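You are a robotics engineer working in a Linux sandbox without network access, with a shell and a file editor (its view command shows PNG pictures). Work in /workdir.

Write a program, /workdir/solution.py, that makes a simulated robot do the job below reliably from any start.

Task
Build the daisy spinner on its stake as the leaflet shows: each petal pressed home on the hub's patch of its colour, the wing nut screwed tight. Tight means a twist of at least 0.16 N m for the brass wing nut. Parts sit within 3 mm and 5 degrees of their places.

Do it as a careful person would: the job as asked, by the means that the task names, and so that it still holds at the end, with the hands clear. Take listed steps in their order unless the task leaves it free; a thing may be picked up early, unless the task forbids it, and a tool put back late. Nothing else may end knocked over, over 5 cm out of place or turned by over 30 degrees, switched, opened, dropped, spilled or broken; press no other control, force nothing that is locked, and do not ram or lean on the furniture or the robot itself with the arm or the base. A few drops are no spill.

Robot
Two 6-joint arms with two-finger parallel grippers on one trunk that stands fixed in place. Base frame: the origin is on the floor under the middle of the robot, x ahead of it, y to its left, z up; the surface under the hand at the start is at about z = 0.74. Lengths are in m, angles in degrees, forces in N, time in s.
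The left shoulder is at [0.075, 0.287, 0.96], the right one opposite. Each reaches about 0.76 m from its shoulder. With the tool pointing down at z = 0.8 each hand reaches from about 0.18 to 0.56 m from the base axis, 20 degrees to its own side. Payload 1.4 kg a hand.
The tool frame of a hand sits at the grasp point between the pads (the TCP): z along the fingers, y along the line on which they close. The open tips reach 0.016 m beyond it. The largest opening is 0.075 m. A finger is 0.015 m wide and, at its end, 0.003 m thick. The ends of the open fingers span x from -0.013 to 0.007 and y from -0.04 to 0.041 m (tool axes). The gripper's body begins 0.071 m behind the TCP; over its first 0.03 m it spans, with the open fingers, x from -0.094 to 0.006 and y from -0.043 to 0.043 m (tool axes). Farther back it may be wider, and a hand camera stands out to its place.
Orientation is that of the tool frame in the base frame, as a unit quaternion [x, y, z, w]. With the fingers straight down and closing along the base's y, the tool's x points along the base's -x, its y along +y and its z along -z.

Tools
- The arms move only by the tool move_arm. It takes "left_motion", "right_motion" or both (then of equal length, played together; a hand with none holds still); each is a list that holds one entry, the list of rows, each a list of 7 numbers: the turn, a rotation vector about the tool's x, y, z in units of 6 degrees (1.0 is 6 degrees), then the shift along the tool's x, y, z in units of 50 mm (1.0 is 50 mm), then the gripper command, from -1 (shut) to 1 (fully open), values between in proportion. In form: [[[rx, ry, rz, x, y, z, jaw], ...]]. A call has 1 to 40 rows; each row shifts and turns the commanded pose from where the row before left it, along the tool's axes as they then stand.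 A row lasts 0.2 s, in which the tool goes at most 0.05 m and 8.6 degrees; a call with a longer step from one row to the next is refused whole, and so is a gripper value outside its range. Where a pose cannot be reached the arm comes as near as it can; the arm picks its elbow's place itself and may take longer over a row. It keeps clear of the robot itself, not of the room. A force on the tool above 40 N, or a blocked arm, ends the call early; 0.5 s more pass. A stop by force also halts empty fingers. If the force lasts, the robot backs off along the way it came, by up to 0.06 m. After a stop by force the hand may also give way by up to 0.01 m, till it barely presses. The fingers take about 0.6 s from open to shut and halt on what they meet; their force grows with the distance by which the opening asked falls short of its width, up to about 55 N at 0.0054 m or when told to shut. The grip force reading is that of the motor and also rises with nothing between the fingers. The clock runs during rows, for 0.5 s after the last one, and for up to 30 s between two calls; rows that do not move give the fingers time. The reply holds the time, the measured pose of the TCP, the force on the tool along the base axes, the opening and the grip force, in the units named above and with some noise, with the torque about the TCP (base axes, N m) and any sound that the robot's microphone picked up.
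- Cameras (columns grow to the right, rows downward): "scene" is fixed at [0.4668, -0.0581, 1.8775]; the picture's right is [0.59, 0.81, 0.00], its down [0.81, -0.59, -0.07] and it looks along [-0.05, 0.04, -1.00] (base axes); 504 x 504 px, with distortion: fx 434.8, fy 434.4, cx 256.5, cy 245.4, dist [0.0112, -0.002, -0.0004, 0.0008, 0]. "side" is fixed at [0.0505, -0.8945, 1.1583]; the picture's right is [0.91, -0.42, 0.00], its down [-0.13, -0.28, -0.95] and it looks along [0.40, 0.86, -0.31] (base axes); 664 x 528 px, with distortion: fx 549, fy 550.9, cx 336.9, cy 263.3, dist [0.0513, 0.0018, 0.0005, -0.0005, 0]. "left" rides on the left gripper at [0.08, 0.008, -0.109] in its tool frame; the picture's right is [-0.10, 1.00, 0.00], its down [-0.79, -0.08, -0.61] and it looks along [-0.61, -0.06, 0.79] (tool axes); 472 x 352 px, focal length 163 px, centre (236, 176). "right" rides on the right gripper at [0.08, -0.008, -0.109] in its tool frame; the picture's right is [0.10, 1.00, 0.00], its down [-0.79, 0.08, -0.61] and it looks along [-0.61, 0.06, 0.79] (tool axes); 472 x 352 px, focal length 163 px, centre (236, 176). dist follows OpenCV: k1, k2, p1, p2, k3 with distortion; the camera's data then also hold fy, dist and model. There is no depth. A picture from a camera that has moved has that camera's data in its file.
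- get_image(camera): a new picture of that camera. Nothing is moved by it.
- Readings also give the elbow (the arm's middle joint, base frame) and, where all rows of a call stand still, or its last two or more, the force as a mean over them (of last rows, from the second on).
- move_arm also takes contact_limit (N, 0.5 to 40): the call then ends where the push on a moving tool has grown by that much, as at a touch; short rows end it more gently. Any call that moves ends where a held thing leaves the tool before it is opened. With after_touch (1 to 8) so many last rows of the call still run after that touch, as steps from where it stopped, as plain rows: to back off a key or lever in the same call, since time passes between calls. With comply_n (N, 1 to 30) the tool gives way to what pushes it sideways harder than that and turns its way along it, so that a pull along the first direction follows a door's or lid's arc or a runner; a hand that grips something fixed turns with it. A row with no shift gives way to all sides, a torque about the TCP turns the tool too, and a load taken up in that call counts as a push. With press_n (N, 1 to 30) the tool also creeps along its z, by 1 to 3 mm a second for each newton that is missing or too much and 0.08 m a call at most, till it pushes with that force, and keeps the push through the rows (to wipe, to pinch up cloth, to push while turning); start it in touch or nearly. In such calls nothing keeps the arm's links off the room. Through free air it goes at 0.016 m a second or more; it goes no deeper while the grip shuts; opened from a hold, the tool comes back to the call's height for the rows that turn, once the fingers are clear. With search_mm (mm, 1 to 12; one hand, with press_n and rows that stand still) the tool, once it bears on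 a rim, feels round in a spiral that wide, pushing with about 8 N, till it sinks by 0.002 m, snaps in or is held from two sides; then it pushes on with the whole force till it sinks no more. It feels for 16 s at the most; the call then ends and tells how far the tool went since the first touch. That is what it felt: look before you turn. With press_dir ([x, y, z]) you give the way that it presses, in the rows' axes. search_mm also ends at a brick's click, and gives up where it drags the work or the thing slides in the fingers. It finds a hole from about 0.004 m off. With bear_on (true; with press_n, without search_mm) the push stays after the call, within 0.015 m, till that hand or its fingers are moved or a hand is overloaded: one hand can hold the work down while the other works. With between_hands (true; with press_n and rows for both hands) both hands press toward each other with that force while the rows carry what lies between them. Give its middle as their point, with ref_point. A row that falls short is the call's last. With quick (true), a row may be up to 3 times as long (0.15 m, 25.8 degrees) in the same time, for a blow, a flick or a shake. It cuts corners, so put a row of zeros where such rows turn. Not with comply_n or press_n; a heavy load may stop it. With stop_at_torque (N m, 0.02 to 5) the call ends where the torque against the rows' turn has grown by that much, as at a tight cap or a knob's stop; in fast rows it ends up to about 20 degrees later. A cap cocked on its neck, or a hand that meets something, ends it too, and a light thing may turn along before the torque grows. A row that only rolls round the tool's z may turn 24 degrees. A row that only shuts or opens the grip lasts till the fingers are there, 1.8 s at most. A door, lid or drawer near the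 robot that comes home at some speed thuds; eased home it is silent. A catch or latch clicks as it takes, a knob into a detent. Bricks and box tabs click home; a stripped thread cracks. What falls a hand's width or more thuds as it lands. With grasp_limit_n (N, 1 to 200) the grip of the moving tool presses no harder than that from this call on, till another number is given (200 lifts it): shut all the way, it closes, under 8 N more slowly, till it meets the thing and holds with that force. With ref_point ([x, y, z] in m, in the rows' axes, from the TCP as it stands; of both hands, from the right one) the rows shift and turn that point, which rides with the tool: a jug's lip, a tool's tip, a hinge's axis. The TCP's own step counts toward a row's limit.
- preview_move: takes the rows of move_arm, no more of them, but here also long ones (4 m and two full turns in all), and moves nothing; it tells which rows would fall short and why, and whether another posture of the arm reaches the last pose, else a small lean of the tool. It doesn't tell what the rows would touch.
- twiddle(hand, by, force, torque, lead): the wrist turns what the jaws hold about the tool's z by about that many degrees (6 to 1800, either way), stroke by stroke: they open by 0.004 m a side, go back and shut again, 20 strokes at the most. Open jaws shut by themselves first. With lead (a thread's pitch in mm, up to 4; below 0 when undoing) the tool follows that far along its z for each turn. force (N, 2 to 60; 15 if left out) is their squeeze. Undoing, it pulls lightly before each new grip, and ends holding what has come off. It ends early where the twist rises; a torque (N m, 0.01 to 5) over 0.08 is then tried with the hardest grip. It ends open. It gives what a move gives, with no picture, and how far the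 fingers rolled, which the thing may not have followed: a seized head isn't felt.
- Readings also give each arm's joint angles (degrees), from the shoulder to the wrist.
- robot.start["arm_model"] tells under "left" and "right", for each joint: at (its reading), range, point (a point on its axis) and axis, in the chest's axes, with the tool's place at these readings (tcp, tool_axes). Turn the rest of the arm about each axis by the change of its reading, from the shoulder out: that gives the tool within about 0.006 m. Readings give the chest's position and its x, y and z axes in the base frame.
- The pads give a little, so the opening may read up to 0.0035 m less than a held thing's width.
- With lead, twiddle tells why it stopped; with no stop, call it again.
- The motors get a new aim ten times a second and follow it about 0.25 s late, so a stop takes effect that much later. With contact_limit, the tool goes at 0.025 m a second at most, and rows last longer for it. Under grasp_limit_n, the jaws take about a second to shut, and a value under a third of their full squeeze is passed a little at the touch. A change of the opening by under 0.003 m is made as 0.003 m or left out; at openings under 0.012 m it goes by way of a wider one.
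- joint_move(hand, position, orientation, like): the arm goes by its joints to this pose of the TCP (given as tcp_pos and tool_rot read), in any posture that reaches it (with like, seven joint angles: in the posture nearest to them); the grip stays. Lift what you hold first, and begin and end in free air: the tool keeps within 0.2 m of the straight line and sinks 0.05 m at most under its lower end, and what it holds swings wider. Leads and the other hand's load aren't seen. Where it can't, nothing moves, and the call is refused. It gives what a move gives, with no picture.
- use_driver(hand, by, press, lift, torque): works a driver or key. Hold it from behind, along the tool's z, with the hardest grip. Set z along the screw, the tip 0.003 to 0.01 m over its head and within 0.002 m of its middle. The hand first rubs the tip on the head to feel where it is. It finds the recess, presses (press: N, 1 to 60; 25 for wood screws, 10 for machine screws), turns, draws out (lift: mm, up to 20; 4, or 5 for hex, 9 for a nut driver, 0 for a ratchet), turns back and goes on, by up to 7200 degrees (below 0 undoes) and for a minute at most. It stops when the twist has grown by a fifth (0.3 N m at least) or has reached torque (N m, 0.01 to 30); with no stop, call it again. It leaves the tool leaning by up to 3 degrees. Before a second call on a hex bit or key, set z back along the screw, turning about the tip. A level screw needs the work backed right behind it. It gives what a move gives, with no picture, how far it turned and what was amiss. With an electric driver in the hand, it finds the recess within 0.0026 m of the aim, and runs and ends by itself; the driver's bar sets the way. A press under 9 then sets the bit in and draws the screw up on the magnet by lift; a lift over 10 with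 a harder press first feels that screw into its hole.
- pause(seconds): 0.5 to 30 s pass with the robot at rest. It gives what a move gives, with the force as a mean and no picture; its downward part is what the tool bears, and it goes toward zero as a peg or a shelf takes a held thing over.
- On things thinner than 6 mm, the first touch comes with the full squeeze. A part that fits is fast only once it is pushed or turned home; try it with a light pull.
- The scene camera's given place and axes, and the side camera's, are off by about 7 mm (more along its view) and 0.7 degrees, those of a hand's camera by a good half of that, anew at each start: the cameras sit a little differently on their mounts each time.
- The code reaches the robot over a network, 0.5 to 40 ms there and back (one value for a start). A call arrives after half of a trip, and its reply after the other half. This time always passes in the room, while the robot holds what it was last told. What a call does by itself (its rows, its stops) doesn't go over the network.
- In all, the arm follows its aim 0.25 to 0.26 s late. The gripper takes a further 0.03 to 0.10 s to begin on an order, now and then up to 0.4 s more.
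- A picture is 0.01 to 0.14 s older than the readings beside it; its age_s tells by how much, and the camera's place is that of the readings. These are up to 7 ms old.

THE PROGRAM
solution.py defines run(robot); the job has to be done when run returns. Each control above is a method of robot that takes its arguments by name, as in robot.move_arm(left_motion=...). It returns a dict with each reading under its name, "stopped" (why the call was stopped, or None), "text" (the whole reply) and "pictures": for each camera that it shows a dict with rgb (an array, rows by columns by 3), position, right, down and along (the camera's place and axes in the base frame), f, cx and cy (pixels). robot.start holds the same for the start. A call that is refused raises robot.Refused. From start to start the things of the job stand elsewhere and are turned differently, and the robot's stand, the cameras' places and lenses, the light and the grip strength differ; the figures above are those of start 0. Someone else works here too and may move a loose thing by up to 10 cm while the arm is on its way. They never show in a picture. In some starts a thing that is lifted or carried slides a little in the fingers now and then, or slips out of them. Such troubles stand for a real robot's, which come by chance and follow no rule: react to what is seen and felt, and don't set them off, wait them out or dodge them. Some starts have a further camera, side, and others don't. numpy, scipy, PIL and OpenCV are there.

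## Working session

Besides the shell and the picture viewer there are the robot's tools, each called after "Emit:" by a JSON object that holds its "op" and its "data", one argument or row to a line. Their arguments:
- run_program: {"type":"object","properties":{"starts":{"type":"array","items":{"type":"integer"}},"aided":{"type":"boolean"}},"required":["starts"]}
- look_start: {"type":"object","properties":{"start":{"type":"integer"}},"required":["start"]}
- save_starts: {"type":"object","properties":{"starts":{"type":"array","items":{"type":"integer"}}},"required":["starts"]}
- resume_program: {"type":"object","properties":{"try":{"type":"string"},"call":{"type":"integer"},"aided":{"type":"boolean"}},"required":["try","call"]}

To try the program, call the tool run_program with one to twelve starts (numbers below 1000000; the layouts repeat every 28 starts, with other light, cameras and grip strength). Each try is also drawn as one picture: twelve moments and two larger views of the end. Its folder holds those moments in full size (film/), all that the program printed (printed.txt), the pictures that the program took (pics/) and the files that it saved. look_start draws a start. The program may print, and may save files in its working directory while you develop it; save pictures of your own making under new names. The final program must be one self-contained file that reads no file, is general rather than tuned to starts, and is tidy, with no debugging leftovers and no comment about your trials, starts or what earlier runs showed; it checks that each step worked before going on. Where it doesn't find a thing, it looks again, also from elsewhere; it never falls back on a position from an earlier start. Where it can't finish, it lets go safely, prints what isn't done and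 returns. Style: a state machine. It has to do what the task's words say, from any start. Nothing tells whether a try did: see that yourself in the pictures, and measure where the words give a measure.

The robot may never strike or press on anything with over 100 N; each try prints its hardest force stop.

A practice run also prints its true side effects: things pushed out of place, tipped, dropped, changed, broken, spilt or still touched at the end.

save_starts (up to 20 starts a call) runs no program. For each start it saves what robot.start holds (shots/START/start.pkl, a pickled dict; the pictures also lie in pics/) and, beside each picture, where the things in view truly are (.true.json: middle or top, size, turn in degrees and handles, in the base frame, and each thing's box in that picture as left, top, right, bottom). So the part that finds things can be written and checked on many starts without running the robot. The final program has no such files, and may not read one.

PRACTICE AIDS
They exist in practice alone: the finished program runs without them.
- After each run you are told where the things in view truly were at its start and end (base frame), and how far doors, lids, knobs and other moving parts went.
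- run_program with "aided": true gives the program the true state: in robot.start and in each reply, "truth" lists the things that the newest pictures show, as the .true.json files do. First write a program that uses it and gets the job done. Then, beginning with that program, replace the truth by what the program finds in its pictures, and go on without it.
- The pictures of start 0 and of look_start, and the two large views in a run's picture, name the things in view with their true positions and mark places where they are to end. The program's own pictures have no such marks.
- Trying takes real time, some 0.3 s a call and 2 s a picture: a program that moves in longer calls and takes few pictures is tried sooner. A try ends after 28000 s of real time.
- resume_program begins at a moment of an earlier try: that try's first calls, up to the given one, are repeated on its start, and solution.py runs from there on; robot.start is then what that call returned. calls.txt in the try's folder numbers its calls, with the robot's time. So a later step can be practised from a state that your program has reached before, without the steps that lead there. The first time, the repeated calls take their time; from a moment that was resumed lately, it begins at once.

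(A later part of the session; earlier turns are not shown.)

View /workdir/view/a.png

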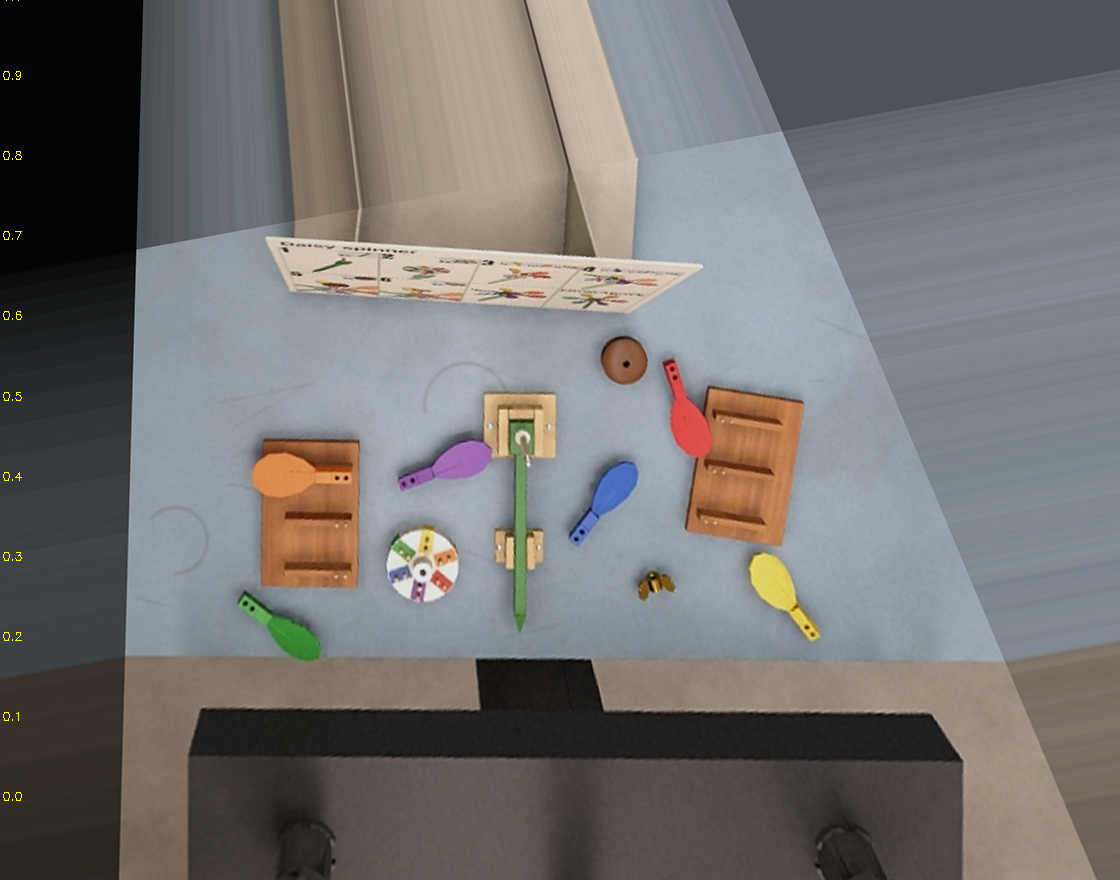

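```bash
cd /workdir && wc -l src/* dev/*.py
```

```text
    95 src/a_geom.py
    66 src/b_kin.py
   105 src/c_shape.py
   105 src/d_things.py
   186 src/e_vision.py
   185 src/f_arm.py
   125 dev/ba.py
    30 dev/c1.py
    26 dev/c2.py
    30 dev/calerr.py
     5 dev/calerr2.py
    45 dev/calerr3.py
    38 dev/calfinger.py
    25 dev/calhub.py
    41 dev/calnut.py
    41 dev/calpetal.py
    25 dev/colstat.py
     9 dev/crops.py
   104 dev/fit0.py
    20 dev/fric.py
    32 dev/h.py
    29 dev/kin0.py
    42 dev/lib.py
    11 dev/mont.py
   143 dev/ph.py
    70 dev/probe.py
    38 dev/shapes.py
     8 dev/showlog.py
    17 dev/stiff.py
    11 dev/stiff2.py
    17 dev/t1.py
    10 dev/t_mount.py
    33 dev/test_hub.py
     7 dev/vk.py
  1774 total
```

```bash
cd /workdir && cat src/a_geom.py src/b_kin.py src/c_shape.py src/d_things.py
```

```text
import math

import cv2
import numpy as np
from scipy import ndimage
from scipy.spatial import ConvexHull
from scipy.spatial.transform import Rotation

# ---------------------------------------------------------------- geometry

MM = 0.001
DEG = math.pi / 180
X, Y, Z = np.eye(3)


def unit(v):
    v = np.asarray(v, float)
    return v / (np.linalg.norm(v, axis=-1, keepdims=True) + 1e-12)


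def rot(vector):
    return cv2.Rodrigues(np.asarray(vector, float))[0]


def rotvec(R):
    return Rotation.from_matrix(R).as_rotvec()


def wrap(angle):
    return (angle + math.pi) % (2 * math.pi) - math.pi


def pose(R=None, p=(0, 0, 0)):
    T = np.eye(4)
    if R is not None:
        T[:3, :3] = R
    T[:3, 3] = p
    return T


def shift(x=0.0, y=0.0, z=0.0):
    return pose(None, (x, y, z))


def turn(axis, angle):
    return pose(rot(np.asarray(axis, float) * angle))


def inv(T):
    return pose(T[:3, :3].T, -T[:3, :3].T @ T[:3, 3])


def apply(T, points):
    return np.asarray(points, float) @ T[:3, :3].T + T[:3, 3]


def twist(T):
    """A small pose as six numbers: rotation vector, then shift."""
    return np.r_[rotvec(T[:3, :3]), T[:3, 3]]


def untwist(v):
    return pose(rot(v[:3]), v[3:])


def between(A, B, s):
    R = A[:3, :3] @ rot(s * rotvec(A[:3, :3].T @ B[:3, :3]))
    return pose(R, (1 - s) * A[:3, 3] + s * B[:3, 3])


def gap(A, B):
    """Distance and angle between two poses."""
    return (float(np.linalg.norm(A[:3, 3] - B[:3, 3])),
            float(np.linalg.norm(rotvec(A[:3, :3].T @ B[:3, :3]))))


def angle_between(a, b):
    return math.acos(float(np.clip(unit(a) @ unit(b), -1, 1)))


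def heading(v):
    return math.atan2(v[1], v[0])


def frame(z, x, p=(0, 0, 0)):
    """The pose at p with this z axis and its x axis as near to x as can be."""
    z = unit(z)
    x = unit(np.asarray(x, float) - z * (z @ x))
    return pose(np.column_stack([x, np.cross(z, x), z]), p)


def cross_matrix(v):
    return np.array([[0, -v[2], v[1]], [v[2], 0, -v[0]], [-v[1], v[0], 0]])


# -------------------------------------------------------------- kinematics
# Joints here: turret, shoulder, elbow, wrist pitch, wrist swing, roll; all
# zero with the upper arm upright and the forearm and tool pointing ahead.

SIDES = {'left': 1, 'right': -1}
TURRET = np.array([0.06, 0.3, 0.96])
SHOULDER_OUT, UPPER_ARM, FOREARM, WRIST = 0.02, 0.264, (0.245, 0.06), 0.074
WRIST_TO_TCP = np.array([0.044, 0.0, 0.1663])
TOOL_AT_ZERO = np.array([[0.0, 0, 1], [0, 1, 0], [-1, 0, 0]])
LOW = np.radians([-145, -85, -66, -85, -80, -115])
HIGH = np.radians([145, 115, 82, 85, 80, 115])


def links(side, q):
    """Each joint's place and axis, and the tool's pose."""
    R = rot(Z * q[0])
    places = [TURRET * (1, SIDES[side], 1)]
    axes = [Z, R[:, 1], R[:, 1], R[:, 1]]
    places.append(places[-1] + R[:, 0] * SHOULDER_OUT)
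    for angle, link in zip(q[1:4], ((0, 0, UPPER_ARM), (FOREARM[0], 0, FOREARM[1]), (WRIST, 0, 0))):
        R = R @ rot(Y * angle)
        places.append(places[-1] + R @ link)
    axes.append(R[:, 2])
    R = R @ rot(Z * q[4])
    axes.append(R[:, 0])
    places.append(places[-1])
    R = R @ rot(X * q[5]) @ TOOL_AT_ZERO
    return np.array(places), np.array(axes), pose(R, places[-1] + R @ WRIST_TO_TCP)


def forward(side, q):
    return links(side, q)[2]


def inverse(side, T):
    """The joints for a tool pose, or None if it is beyond the arm's length."""
    w = T[:3, 3] - T[:3, :3] @ WRIST_TO_TCP - TURRET * (1, SIDES[side], 1)
    turret = heading(w)
    M = rot(-Z * turret) @ T[:3, :3] @ TOOL_AT_ZERO.T
    swing = math.asin(min(1.0, max(-1.0, M[1, 0])))
    pitch = math.atan2(-M[2, 0], M[0, 0])
    roll = math.atan2(-M[1, 2], M[1, 1])
    out = math.hypot(w[0], w[1]) - SHOULDER_OUT - WRIST * math.cos(pitch)
    up = w[2] + WRIST * math.sin(pitch)
    fore = math.hypot(*FOREARM)
    c = (out * out + up * up - UPPER_ARM ** 2 - fore ** 2) / (2 * UPPER_ARM * fore)
    if abs(c) > 1:
        return None
    bend = math.acos(c)
    shoulder = math.atan2(out, up) - math.atan2(fore * math.sin(bend), UPPER_ARM + fore * c)
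    elbow = bend - math.atan2(*FOREARM)
    return np.array([turret, shoulder, elbow, wrap(pitch - shoulder - elbow), swing, roll])


def room(q):
    """How far the joints are from their nearest limit."""
    return -1.0 if q is None else float(min((q - LOW).min(), (HIGH - q).min()))


def jacobian(side, q):
    """Turn and shift of the tool, in its own axes, for a turn of each joint."""
    places, axes, T = links(side, q)
    R = T[:3, :3]
    return np.vstack([(axes @ R).T, (np.cross(axes, T[:3, 3] - places) @ R).T])


# ------------------------------------------------------------------ shapes

def ring(radius, z, sides=24, at=(0, 0)):
    a = np.arange(sides) * 2 * math.pi / sides
    return np.column_stack([at[0] + radius * np.cos(a), at[1] + radius * np.sin(a), np.full(sides, z)])


def rectangle(x0, x1, y0, y1, z):
    return np.array([[x0, y0, z], [x1, y0, z], [x1, y1, z], [x0, y1, z]], float)


class Shape:
    """A thing made of convex pieces (given in mm), with points strung along its edges.

    A piece's paint names its colour; '' is any colour, and None means that
    its edges are not looked for.
    """

    def __init__(self):
        self.pieces, self.corners, self.lines, self.patches = [], [], [], []

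    def loft(self, *sections, paint=None):
        """Pieces between polygons that follow each other."""
        walls = []
        for A, B in zip(sections, sections[1:]):
            both = np.vstack([A, B])
            A2, B2 = np.roll(A, -1, 0), np.roll(B, -1, 0)
            caps = [np.cross(Q - Q.mean(0), np.roll(Q, -1, 0) - Q.mean(0)).sum(0) for Q in (A, B)]
            normals = unit(np.vstack([np.cross(B2 - A, B - A2), caps]))
            middles = np.vstack([(A + B + A2 + B2) / 4, A.mean(0), B.mean(0)])
            normals *= np.sign(np.sum(normals * (middles - both.mean(0)), 1))[:, None]
            self.pieces.append(np.column_stack([normals, (normals @ both.T).max(1) * MM]))
            self.corners.append(both * MM)
            self.patches.append((both * MM, paint))
            walls.append(normals)
        if paint is not None:
            count = len(sections[0])
            faces = [[walls[0][-2]] * count] + walls + [[walls[-1][-1]] * count]
            for k, Q in enumerate(sections):
                for i in range(count):
                    edges = [(Q[(i + 1) % count], faces[k + 1][i])]
                    edges += [(sections[k - 1][i], faces[k][(i - 1) % count])] if k else []
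                    for end, face in edges:
                        self.lines.append((Q[i], end, faces[k][i], face, faces[k][i] + face, paint, False))
        return self

    def box(self, x0, x1, y0, y1, z0, z1, paint=None):
        return self.loft(rectangle(x0, x1, y0, y1, z0), rectangle(x0, x1, y0, y1, z1), paint=paint)

    def drum(self, radius, z0, z1, sides=24, at=(0, 0), paint=None):
        return self.loft(ring(radius, z0, sides, at), ring(radius, z1, sides, at), paint=paint)

    def mark(self, polygon, paint='', normal=Z):
        """The outline of a patch or a hole on a face."""
        self.patches.append((polygon * MM, paint))
        for a, b in zip(polygon, np.roll(polygon, -1, 0)):
            self.lines.append((a, b, normal, normal, (a + b) / 2 - polygon.mean(0), paint, True))
        return self

    def done(self, spacing=1.5):
        self.planes = np.vstack(self.pieces)
        self.starts = np.cumsum([0] + [len(p) for p in self.pieces[:-1]])
        corners = np.vstack(self.corners)
        self.middle = (corners.min(0) + corners.max(0)) / 2
        self.radius = np.linalg.norm(corners - self.middle, axis=1).max()
        if self.lines:
            a, b, *rest = (np.array(column) for column in zip(*self.lines))
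            counts = np.maximum(1, np.round(np.linalg.norm(b - a, axis=1) / spacing)).astype(int)
            line = np.repeat(np.arange(len(a)), counts)
            part = np.concatenate([(np.arange(k) + 0.5) / k for k in counts])[:, None]
            self.points, self.along = (a[line] + (b - a)[line] * part) * MM, unit(b - a)[line]
            self.n1, self.n2, self.outward, self.paints, self.marked = (column[line] for column in rest)
            self.creased = np.sum(self.n1 * self.n2, 1) < 0.6
        return self

    def distance(self, points):
        """How far points lie outside of the shape at least (below 0: inside)."""
        beyond = points @ self.planes[:, :3].T - self.planes[:, 3]
        return np.maximum.reduceat(beyond, self.starts, axis=1).min(1)

    def hides(self, eye, points, grown=-0.05 * MM, skin=0.4 * MM):
        """Which points the shape hides from the eye."""
        rays = points - eye
        length = np.linalg.norm(rays, axis=1)
        rays /= length[:, None]
        hidden = np.zeros(len(points), bool)
        near = np.linalg.norm(np.cross(rays, self.middle - eye), axis=1) < self.radius + grown
        if near.any():
            slope = (rays[near] @ self.planes[:, :3].T).astype(np.float32) + np.float32(1e-12)
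            at = (self.planes[:, 3] + grown - self.planes[:, :3] @ eye).astype(np.float32) / slope
            enter = np.maximum.reduceat(np.where(slope < 0, at, 0), self.starts, axis=1)
            leave = np.minimum.reduceat(np.where(slope > 0, at, 9), self.starts, axis=1)
            hidden[near] = ((enter < leave) & (enter < length[near, None] - skin)).any(1)
        return hidden

    def edges_seen(self, eye):
        """The edge points that show from the eye, and which of them bound a colour."""
        view = unit(eye - self.points)
        f1, f2 = np.sum(view * self.n1, 1), np.sum(view * self.n2, 1)
        outline = (f1 > 0) != (f2 > 0)
        k = np.flatnonzero(outline | ((f1 > 0.15) & (f2 > 0.15) & (self.creased | self.marked)))
        k = k[~self.hides(eye, self.points[k])]
        return k, (outline | self.marked)[k] & (self.paints[k] != '')


# ---------------------------------------------------------------- the parts

TABLE = 0.74
PATCHES = {'red': 0, 'orange': 60, 'yellow': 120, 'green': 180, 'blue': 240, 'purple': 300}
TIP = 0.016


def finger_sections(side, opening):
    levels = ((16, -4.6, 0, 2.65), (3, -17, 0.1, 4.95), (-10.8, -29.4, 0.9, 7.5),
              (-36, -51.5, 2.3, 18), (-49, -75, 1.8, 23.3), (-65, -92, 2, 24.5))
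    half = opening / MM / 2
    return [rectangle(back, 6, side * (half + inner), side * (half + outer), z) for z, back, inner, outer in levels]


def fingers_shape(opening):
    """The fingers in the tool's frame, with the edges that show against the room."""
    shape = Shape()
    for side in (-1, 1):
        shape.loft(*finger_sections(side, opening), paint='dark')
    shape.lines = [line for line in shape.lines if all(end[2] > (-50 if end[0] > 0 else -37) for end in line[:2])]
    shape.done(2)
    shape.creased[:] = False
    return shape


def hand_shape(opening):
    """The whole hand: fingers, rail, wrist and camera."""
    shape = Shape()
    for side in (-1, 1):
        shape.loft(*finger_sections(side, opening))
    half = max(45, opening / MM / 2 + 26)
    shape.box(-95, 8, -half, half, -76, -62).box(-95, 8, -46, 46, -101, -76).drum(36, -200, -101, 8, (-44, 0))
    return shape.box(-15, 80, -14, 14, -133, -121).box(84, 110, -24, 24, -144, -110).done()


def cradle_shape():
    """The origin is on the table under the axle's place, and the stake's shaft lies along -x."""
    shape = Shape().box(-39.6, 39.6, -44.5, 44.5, 0, 5.3, 'pine').box(17, 28.1, -16.1, 16.1, 5.3, 18.8, '')
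    shape.box(-170, -130.9, -29.6, 29.6, 0, 5.3, 'pine')
    for side in (-1, 1):
        shape.box(-29.1, 28.1, side * 16.1, side * 27.5, 5.3, 18.8, '')
        shape.box(-170, -130.9, side * 7.9, side * 17.6, 5.3, 17.1, '')
    return shape.done(2.5)


def stake_shape():
    """The origin is on the table under the axle, and the shaft lies along -x."""
    def upright(x, half, z0, z1):
        return np.array([[x, -half, z0], [x, half, z0], [x, half, z1], [x, -half, z1]], float)

    shape = Shape().box(-25, 14.6, -14.7, 14.7, 6, 25, 'green')
    shape.loft(upright(-25, 6.8, 6.6, 19.4), upright(-228, 6.8, 6.6, 19.4), upright(-252, 0.5, 12.7, 13.7), paint='green')
    return shape.drum(9, 32.5, 37.8, paint='').drum(3.9, 25, 76, 12, paint='').drum(2.2, 76, 88.8, 12, paint='').done(2)


def rack_shape():
    """The origin is under its middle, and petals on it point along x."""
    shape = Shape().box(-60, 60, -90, 90, 0, 7.3, 'wood')
    for y in (-62, 0, 62):
        shape.box(-51.8, 29.8, y - 3.7, y + 3.7, 7.3, 22.3, '')
        for x in (-46.5, -35.5):
            shape.drum(2, 22.3, 29, 6, (x, y))
    return shape.done(4)


def hub_shape():
    """The origin is under its middle, and x points to the red patch."""
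    shape = Shape().drum(44.2, 0, 11.8, 48, paint='').drum(12.1, 11.8, 23.8, paint='').mark(ring(4.2, 23.8, 12))
    for colour, angle in PATCHES.items():
        R = rot(Z * angle * DEG)
        shape.mark(rectangle(16.6, 42.8, -8, 8, 12) @ R.T, colour)
        for radius in (23.55, 34.6):
            shape.drum(2.5, 11.8, 19.6, 8, radius * R[:2, 0], paint='')
    return shape.done(2)


def petal_shape(colour):
    """The origin is under the root, between its two holes, and x points along the blade."""
    shape = Shape().box(-11.9, 33, -6.9, 6.9, 0, 11.5, colour)
    for x in (-5.5, 5.5):
        shape.mark(ring(2.87, 11.5, 10, (x, 0)))
    half = [(33.1, 7.4), (48.4, 17), (70.3, 23.55), (90.3, 22), (104.2, 13.1), (109.8, 0.8)]
    blade = np.array(half + [(x, -y) for x, y in half[::-1]])
    faces = [np.column_stack([blade, np.full(len(blade), z)]) @ rot(X * 27.7 * DEG).T + 7.2 * Z for z in (-0.9, 0.9)]
    return shape.loft(*faces, paint=colour).done()


def centre_shape():
    """The origin is under its middle."""
    shape = Shape().loft(ring(28, 0, 40), ring(28, 9.5, 40), ring(16, 14.1, 40), ring(4, 15.8, 40), paint='brown')
    shape.mark(ring(4.15, 15.8, 12)).done()
    shape.creased |= abs(shape.points[:, 2] - 9.5 * MM) < 0.1 * MM
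    return shape


def nut_shape():
    """The origin is in the middle of its foot, z is its axis and the wings stand out along x."""
    shape = Shape().drum(8.45, 0, 14, 20, paint='brass')
    wing = np.array([(7.5, 3.1), (15.05, 2.2), (19.9, 8.2), (22.7, 20.2), (18.8, 24.6), (12.7, 21.2), (7.5, 12.2)])
    for side in (-1, 1):
        shape.loft(*[np.column_stack([side * wing[:, 0], np.full(len(wing), y), wing[:, 1]]) for y in (-1.6, 1.6)],
                   paint='brass')
    return shape.done(1.2)
```

```bash
cd /workdir && cat src/e_vision.py src/f_arm.py
```

```text
# ------------------------------------------------------------------ vision

TABLE_COLOUR = np.array([150.0, 160.0, 168.0])
# hue, its tolerance, least saturation, least and most strength (saturation plus half the brightness)
PAINTS = {'red': (1, 11, 0.42, 0, 9), 'orange': (25, 10, 0.55, 1.07, 9), 'yellow': (48, 11, 0.48, 0.95, 9),
          'green': (112, 24, 0.28, 0, 9), 'blue': (223, 14, 0.36, 0, 9), 'purple': (284, 24, 0.25, 0, 9),
          'brown': (18, 13, 0.3, 0, 1.0), 'wood': (23, 9, 0.42, 0, 1.12), 'pine': (34, 11, 0.24, 0, 1.05),
          'brass': (43, 18, 0.33, 0, 9)}
WORK_AREA = np.array([(x, y, TABLE) for x in np.arange(0.19, 0.66, 0.012) for y in np.arange(-0.55, 0.56, 0.012)])


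def ramp(value, middle, width):
    return np.clip((value - middle) / np.float32(width) + 0.5, 0, 1)


def camera_pose(data):
    u, _, v = np.linalg.svd(np.column_stack([data['right'], data['down'], data['along']]))
    return pose(u @ v, data['position'])


class Picture:
    """A picture without distortion or colour cast, its camera's pose, and what stands in front of the camera."""

    def __init__(self, data, place, blockers=(), table_colour=None):
        rgb = np.ascontiguousarray(data['rgb'])
        self.f, self.centre = data['f'], np.array([data['cx'], data['cy']]) - 0.5
        if 'dist' in data:
            lens = np.array([[self.f, 0, self.centre[0]], [0, data['fy'], self.centre[1]], [0, 0, 1]])
            plain = np.array([[self.f, 0, self.centre[0]], [0, self.f, self.centre[1]], [0, 0, 1]])
            rgb = cv2.undistort(rgb, lens, np.asarray(data['dist'], float), None, plain)
        self.size = np.array(rgb.shape[1::-1])
        self.pose, self.blockers = place, list(blockers)
        self.table_colour = self.find_table_colour(rgb, table_colour)
        self.rgb = (rgb * (TABLE_COLOUR / self.table_colour)).astype(np.float32)
        self.shares = {}

    def find_table_colour(self, rgb, expected):
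        """The colour of the bare table, which serves as a grey card."""
        u, v = self.project(WORK_AREA[self.shows(WORK_AREA)]).round().astype(int).T
        colours = rgb[v, u].astype(float) + 1
        tint = np.log(colours[:, [0, 2]] / colours[:, [1]])
        middle = np.log((TABLE_COLOUR if expected is None else expected)[[0, 2]]
                        / (TABLE_COLOUR if expected is None else expected)[1])
        colour = TABLE_COLOUR if expected is None else expected
        for tolerance in (0.25, 0.12, 0.08) if expected is None else (0.08,):
            bare = (abs(tint - middle).max(1) < tolerance) & (colours[:, 1] > 0.55 * colour[1]) & (colours.max(1) < 250)
            if bare.sum() > 20:
                colour, middle = np.median(colours[bare], 0), np.median(tint[bare], 0)
        return colour

    def project(self, points):
        seen = apply(inv(self.pose), points)
        return self.f * seen[:, :2] / np.maximum(seen[:, 2:], 1e-3) + self.centre

    def ray(self, pixel):
        return self.pose[:3, :3] @ unit(np.r_[(pixel - self.centre) / self.f, 1])

    def shows(self, points, blockers=(), border=2):
        """Which points are inside the picture, with nothing known in front of them."""
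        pixels = self.project(points)
        shown = ((pixels > border) & (pixels < self.size - 1 - border)).all(1)
        for shape, place in [(s, self.pose @ T) for s, T in self.blockers] + list(blockers):
            back = inv(place)
            shown[shown] = ~shape.hides(apply(back, self.pose[:3, 3]), apply(back, points[shown]), 0.8 * MM, 2 * MM)
        return shown

    def share(self, paint):
        """How much each pixel looks like a paint, from 0 to 1."""
        if 'hsv' not in self.shares:
            self.shares['hsv'] = cv2.split(cv2.cvtColor(cv2.GaussianBlur(self.rgb, (0, 0), 0.6) / 255, cv2.COLOR_RGB2HSV))
        if paint not in self.shares:
            h, s, v = self.shares['hsv']
            if paint == 'dark':
                share = 1 - ramp(v, 0.45, 0.2)
            else:
                hue, tolerance, least, weakest, strongest = PAINTS[paint]
                share = (ramp(-abs((h - hue + 180) % 360 - 180), -tolerance, 0.7 * tolerance) * ramp(s, least, 0.14)
                         * ramp(s + v / 2, weakest, 0.12) * ramp(-s - v / 2, -strongest, 0.12) * ramp(v, 0.12, 0.1))
                if paint == 'brass':
                    share = np.maximum(share, ramp(v, 0.9, 0.1) * ramp(self.rgb[..., 0] - self.rgb[..., 2], -30, 10))
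            self.shares[paint] = share.astype(np.float32)
        return self.shares[paint]


def sample(image, pixels, how=cv2.INTER_LINEAR):
    pixels = pixels.astype(np.float32)
    return cv2.remap(image, pixels[..., 0], pixels[..., 1], how, borderMode=cv2.BORDER_REPLICATE)


class Edges:
    """The edge points of a shape that should show in a picture, and the search for them across the edge."""

    def __init__(self, shape, T, picture, blockers=(), coloured=False):
        k, bounds = shape.edges_seen(apply(inv(T), picture.pose[:3, 3]))
        self.possible = int(bounds.sum())
        if coloured:
            k = k[bounds]
        k = k[picture.shows(apply(T, shape.points[k]), blockers)]
        self.picture, self.points, self.paints = picture, shape.points[k], shape.paints[k]
        self.pixels = picture.project(apply(T, self.points))
        self.along = unit(picture.project(apply(T, self.points + 1e-4 * shape.along[k])) - self.pixels)
        outward = picture.project(apply(T, self.points + 1e-4 * unit(shape.outward[k]))) - self.pixels
        self.across = self.along[:, ::-1] * (1, -1)
        self.across *= np.where(np.sum(self.across * outward, 1) < 0, -1, 1)[:, None]

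    def lines(self, steps, aside=0.0):
        return self.pixels[:, None] + steps[:, None] * self.across[:, None] + aside * self.along[:, None]

    def colour_along(self, steps):
        shares = np.zeros((len(self.points), len(steps)), np.float32)
        lines = self.lines(steps)
        for paint in set(self.paints):
            shares[self.paints == paint] = sample(self.picture.share(paint), lines[self.paints == paint])
        return shares

    def find_colour_ends(self, reach):
        """Offsets to where each point's paint ends, and their weights."""
        steps = np.arange(-reach - 2, reach + 2.1, 0.5)
        shares = self.colour_along(steps)
        fall = (shares[:, :-8] + shares[:, 2:-6] - shares[:, 6:-2] - shares[:, 8:]) / 2
        fall = fall + (shares[:, 3:-5] - shares[:, 5:-3]) / 4
        best = (fall * np.exp(-0.5 * (steps[4:-4] / reach) ** 2)).argmax(1)
        return steps[4:-4][best], ramp(fall[np.arange(len(best)), best], 0.45, 0.4)

    def find_contrasts(self, reach):
        """Offsets to the nearest clear contrast, finer than a pixel, and their weights."""
        steps = np.arange(-reach - 1, reach + 1.01, 0.25)
        colours = sum(sample(self.picture.rgb, self.lines(steps, aside), cv2.INTER_CUBIC) for aside in (-0.5, 0.5))
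        slope = 2 * np.linalg.norm(ndimage.gaussian_filter1d(colours, 2.0, axis=1, order=1), axis=2)
        before, at, after = slope[:, :-2], slope[:, 1:-1], slope[:, 2:]
        peaks = (at >= before) & (at > after) & (at > 5) & (abs(steps[1:-1]) <= reach)
        merit = peaks * np.sqrt(at) * np.exp(-2 * (steps[1:-1] / reach) ** 2)
        best = (np.arange(len(merit)), merit.argmax(1))
        fine = 0.125 * (before[best] - after[best]) / np.minimum(before[best] - 2 * at[best] + after[best], -1e-6)
        return steps[1:-1][best[1]] + np.clip(fine, -0.2, 0.2), peaks[best] * np.minimum(1, at[best] / 25)


COARSE, FINE = (10, 7, 5, 4), (2.5, 1.75, 1.5)


def spread(tilt, yaw, level, height):
    """How far a pose may be off, about and along its own axes (degrees and mm)."""
    return np.array([tilt * DEG, tilt * DEG, yaw * DEG, level * MM, level * MM, height * MM])


def fit(shape, T, pictures, leeway, reaches=FINE, blockers=(), prior=None):
    """Moves a shape till its edges lie on those in the pictures. Returns its pose and how firmly that is known."""
    prior = T if prior is None else prior
    for reach in reaches:
        found = []
        for picture in pictures:
            edges = Edges(shape, T, picture, blockers, coloured=reach >= 3)
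            if len(edges.points):
                offsets, weights = edges.find_colour_ends(reach) if reach >= 3 else edges.find_contrasts(reach)
                found.append((edges, edges.pixels + offsets[:, None] * edges.across, weights))
        for _ in range(3):
            firmness = np.diag(leeway ** -2.0)
            pull = firmness @ twist(inv(prior) @ T)
            for edges, targets, weights in found:
                picture = edges.picture
                local = inv(picture.pose) @ T
                seen = apply(local, edges.points)
                flat = seen[:, :2] / seen[:, 2:]
                miss = np.sum((picture.f * flat + picture.centre - targets) * edges.across, 1)
                push = np.column_stack([edges.across, -np.sum(edges.across * flat, 1)]) * picture.f / seen[:, 2:]
                push = push @ local[:3, :3]
                J = np.hstack([np.cross(edges.points, push), push])
                w = weights / (1 + (miss / (0.3 * reach)) ** 2) / max(1.1, 0.5 * reach) ** 2
                firmness += J.T @ (J * w[:, None])
                pull += J.T @ (w * miss)
            T = T @ untwist(-np.linalg.solve(firmness, pull))
    return T, firmness


def likeness(shape, T, picture, blockers=()):
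    """How well a picture bears out a pose (0 to 1), and what part of the outline it could show."""
    edges = Edges(shape, T, picture, blockers, coloured=True)
    if len(edges.points) < 5:
        return 0.0, 0.0
    shares = edges.colour_along(np.array([-2.0, -1.2, 1.5, 2.2]))
    colour = np.clip(shares[:, :2].max(1) - shares[:, 2:].min(1), 0, 1)
    offsets, weights = edges.find_contrasts(1.5)
    sharp = np.sqrt(weights) * np.exp(-0.5 * (offsets / 0.6) ** 2)
    return float(np.mean((colour + sharp) / 2)), len(edges.points) / edges.possible


# ---------------------------------------------------------------- the arms

STIFFNESS = np.array([80.0, 80, 80, 10, 10, 10])
STICKING = np.radians([0.22, 0.75, 0.45, 0.35, 0.35, 0.35])
WIDEST = 0.075
MOUNTS = {'left': untwist(np.array([-0.4965, -0.5473, 1.6016, 0.08, 0.0079, -0.1092])),
          'right': untwist(np.array([-0.5335, -0.4837, 1.4155, 0.08, -0.0079, -0.1088]))}
# joint offsets, shift of the arm's foot, play in the turret
USUAL_ERROR = np.r_[np.zeros(9), 0.12 * DEG]
ERROR_SPREAD = np.r_[np.radians([1.0, 0.7, 0.7, 3, 3, 3]), 0.015, 0.015, 0.012, 0.08 * DEG]


class Setback(Exception):
    """A step did not go as planned."""


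class Arm:
    """One arm. Poses are true ones: the readings' errors are learnt from the hand's camera."""

    def __init__(self, robot, side):
        self.robot, self.side = robot, side
        self.error, self.mount, self.sightings = USUAL_ERROR.copy(), MOUNTS[side], []
        self.table_colour = None
        self.slack, self.bias, self.lead = 0.0, np.zeros(6), np.zeros(6)
        self.joints = None
        self.take(robot.start)
        self.command, self.opening = self.read_pose, WIDEST

    def take(self, reply):
        side = self.side
        self.reply = reply
        self.read_pose = pose(Rotation.from_quat(reply[side + '_tool_rot']).as_matrix(), reply[side + '_tcp_pos'])
        self.width = reply[side + '_gripper_width']
        self.force = np.array(reply.get(side + '_mean force', reply[side + '_wrist_force']))
        self.moment = np.array(reply[side + '_moment'])
        angles, k = np.radians(reply[side + '_joint angles']), SIDES[side]
        q = np.array([-k * angles[0], angles[1], angles[3] - 90 * DEG, angles[4],
                      k * (angles[5] - 90 * DEG), -k * angles[6]])
        weights = np.r_[[1.0] * 3, [4.0] * 3]
        miss = twist(inv(forward(side, q)) @ self.read_pose) * weights
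        J = jacobian(side, q) * weights[:, None]
        q += np.linalg.solve(J.T @ J + np.eye(6), J.T @ miss)
        if self.joints is not None:
            self.slack = float(np.clip(self.slack + (q[0] - self.joints[0]) / max(self.error[9], 0.03 * DEG), -1, 1))
        self.joints = q

    def true_pose(self, q, slack, error=None):
        error = self.error if error is None else error
        q = q + error[:6]
        q[0] -= slack * error[9]
        return shift(*error[6:9]) @ forward(self.side, q)

    @property
    def pose(self):
        return self.true_pose(self.joints, self.slack)

    def solve(self, T):
        """The joint readings at which the tool truly is at T, or None."""
        q = inverse(self.side, shift(*-self.error[6:9]) @ T)
        return None if q is None else q - self.error[:6]

    # seeing

    def look(self):
        data = self.robot.get_image(camera=self.side)['pictures'][self.side]
        blockers = [(hand_shape_seen(self.width), inv(self.mount))]
        picture = Picture(data, self.pose @ self.mount, blockers, self.table_colour)
        picture.joints, picture.slack = self.joints, self.slack
        self.table_colour = picture.table_colour
        return picture

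    def find_mount(self):
        """Finds where the camera sits on the hand, from the outline of the fingers."""
        picture = self.look()
        picture.blockers = []
        shape, expected = fingers_shape(self.width), self.pose @ self.mount @ inv(MOUNTS[self.side])
        T, _ = fit(shape, expected, [picture], spread(0.3, 0.3, 4, 4), COARSE + FINE)
        self.mount = inv(T) @ picture.pose
        return likeness(shape, T, picture)[0]

    def learn(self, picture, seen, firmness, truly):
        """Corrects the readings' errors by a thing that was seen at one pose and is known to be at another."""
        doubt = np.linalg.inv(firmness) + np.diag(spread(0.15, 0.12, 0.4, 0.4) ** 2)
        weights = np.linalg.inv(np.linalg.cholesky(doubt))
        self.sightings.append((picture.joints, picture.slack, self.mount @ inv(picture.pose) @ seen, inv(truly), weights))

        def misses(error):
            return np.array([w @ twist(back @ self.true_pose(q, slack, error) @ held)
                             for q, slack, held, back, w in self.sightings])

        for _ in range(3):
            now = misses(self.error)
            J = np.stack([(misses(self.error + 1e-3 * step) - now) / 1e-3 for step in np.diag(ERROR_SPREAD)], 2)
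            trust = 1 / np.sqrt(1 + np.sum(now ** 2, 1) / 24) if len(now) > 3 else np.ones(len(now))
            J, now = (J * trust[:, None, None]).reshape(-1, 10), (now * trust[:, None]).ravel()
            off = (self.error - USUAL_ERROR) / ERROR_SPREAD
            self.error = self.error - ERROR_SPREAD * np.linalg.solve(J.T @ J + np.eye(10), J.T @ now + off)
        picture.pose = self.true_pose(picture.joints, picture.slack) @ self.mount
        return misses(self.error)

    # moving

    def rows(self, commands):
        rows, at = [], self.command
        for T in commands:
            distance, angle = gap(at, T)
            count = max(1, math.ceil(max(distance / 0.048, angle / (8.3 * DEG))))
            for step in [between(at, T, (i + 1) / count) for i in range(count)]:
                move = twist(inv(at) @ step)
                rows.append([float(v) for v in np.r_[move[:3] / (6 * DEG), move[3:] / 0.05, 2 * self.opening / WIDEST - 1]])
                at = step
        return rows

    def play(self, commands, **options):
        """Sends commanded poses, one to a row."""
        rows = self.rows(commands)
        self.command = commands[-1]
        for first in range(0, len(rows), 40):
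            reply = self.robot.move_arm(**{self.side + '_motion': [rows[first:first + 40]]}, **options)
            self.take(reply)
            if reply['stopped'] or 'out of reach' in reply['text']:
                self.command, self.lead = self.read_pose, np.zeros(6)
                raise Setback(f"the {self.side} arm was stopped: {reply['stopped'] or 'out of reach'}")

    def commands(self, way, force=None, torque=None):
        """The commands that take the soft, sticking joints along a way while the tool pushes."""
        commands, at = [], self.joints.copy()
        at[0] -= self.slack * self.error[9]
        for q in way:
            going = abs(q - at) > 0.03 * DEG
            self.lead = np.where(going, np.sign(q - at) * (STICKING + np.eye(6)[0] * self.error[9]), self.lead)
            at = np.where(going, q, at)
            aim = q + self.lead + self.bias
            if force is not None:
                R = self.true_pose(q, 0)[:3, :3]
                wrench = np.r_[R.T @ (np.zeros(3) if torque is None else torque), R.T @ force]
                aim = aim + jacobian(self.side, q + self.error[:6]).T @ wrench / STIFFNESS
            commands.append(forward(self.side, np.clip(aim, LOW - 2.5 * DEG, HIGH + 2.5 * DEG)))
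        return commands

    def follow(self, way, free=True, **options):
        """Goes along a list of joint readings; in free air it learns how the joints hang."""
        self.play(self.commands(list(way) + [way[-1]]), **options)
        if free:
            wanted = way[-1] + np.eye(6)[0] * self.slack * self.error[9]
            self.bias = np.clip(self.bias + 0.4 * np.clip(wanted - self.joints, -0.6 * DEG, 0.6 * DEG), -2 * DEG, 2 * DEG)

    def line(self, T, pace, start=None):
        """The joint readings along a straight line, at this pace in m/s."""
        start = self.pose if start is None else start
        distance, angle = gap(start, T)
        count = max(1, math.ceil(max(distance, 0.2 * angle) / (0.2 * pace)))
        way = [self.solve(between(start, T, (i + 1) / count)) for i in range(count)]
        if min(room(q) for q in way) < -2 * DEG:
            raise Setback(f'the {self.side} arm cannot reach along that line')
        return way

    def move(self, T, pace=0.1, free=True):
        self.follow(self.line(T, pace), free)

    def arc(self, goal, start=None):
        """The joint readings of an even swing of all joints."""
        start = self.joints if start is None else start
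        count = max(1, math.ceil(abs(goal - start) @ (0.45, 0.4, 0.3, 0.2, 0.2, 0.15) / 0.055),
                    math.ceil(abs(goal - start).max() / (7 * DEG)))
        return [start + (goal - start) * (i + 1) / count for i in range(count)]

    def allowed(self, way):
        """Whether the robot will go this way, as far as its own body is concerned."""
        rows = self.rows([forward(self.side, q) for q in way])[:40]
        return 'fall short' not in self.robot.preview_move(**{self.side + '_motion': [rows]})['text']

    def grip(self, opening, force=None):
        self.opening = float(np.clip(opening, 0, WIDEST))
        self.play([self.command], **({} if force is None else {'grasp_limit_n': force}))


def hand_shape_seen(opening):
    """What the hand's camera sees of the hand."""
    shape = Shape()
    for side in (-1, 1):
        shape.loft(*finger_sections(side, opening))
    return shape.box(-95, 8, -46, 46, -101, -61).drum(36, -200, -101, 8, (-44, 0)).done()
```

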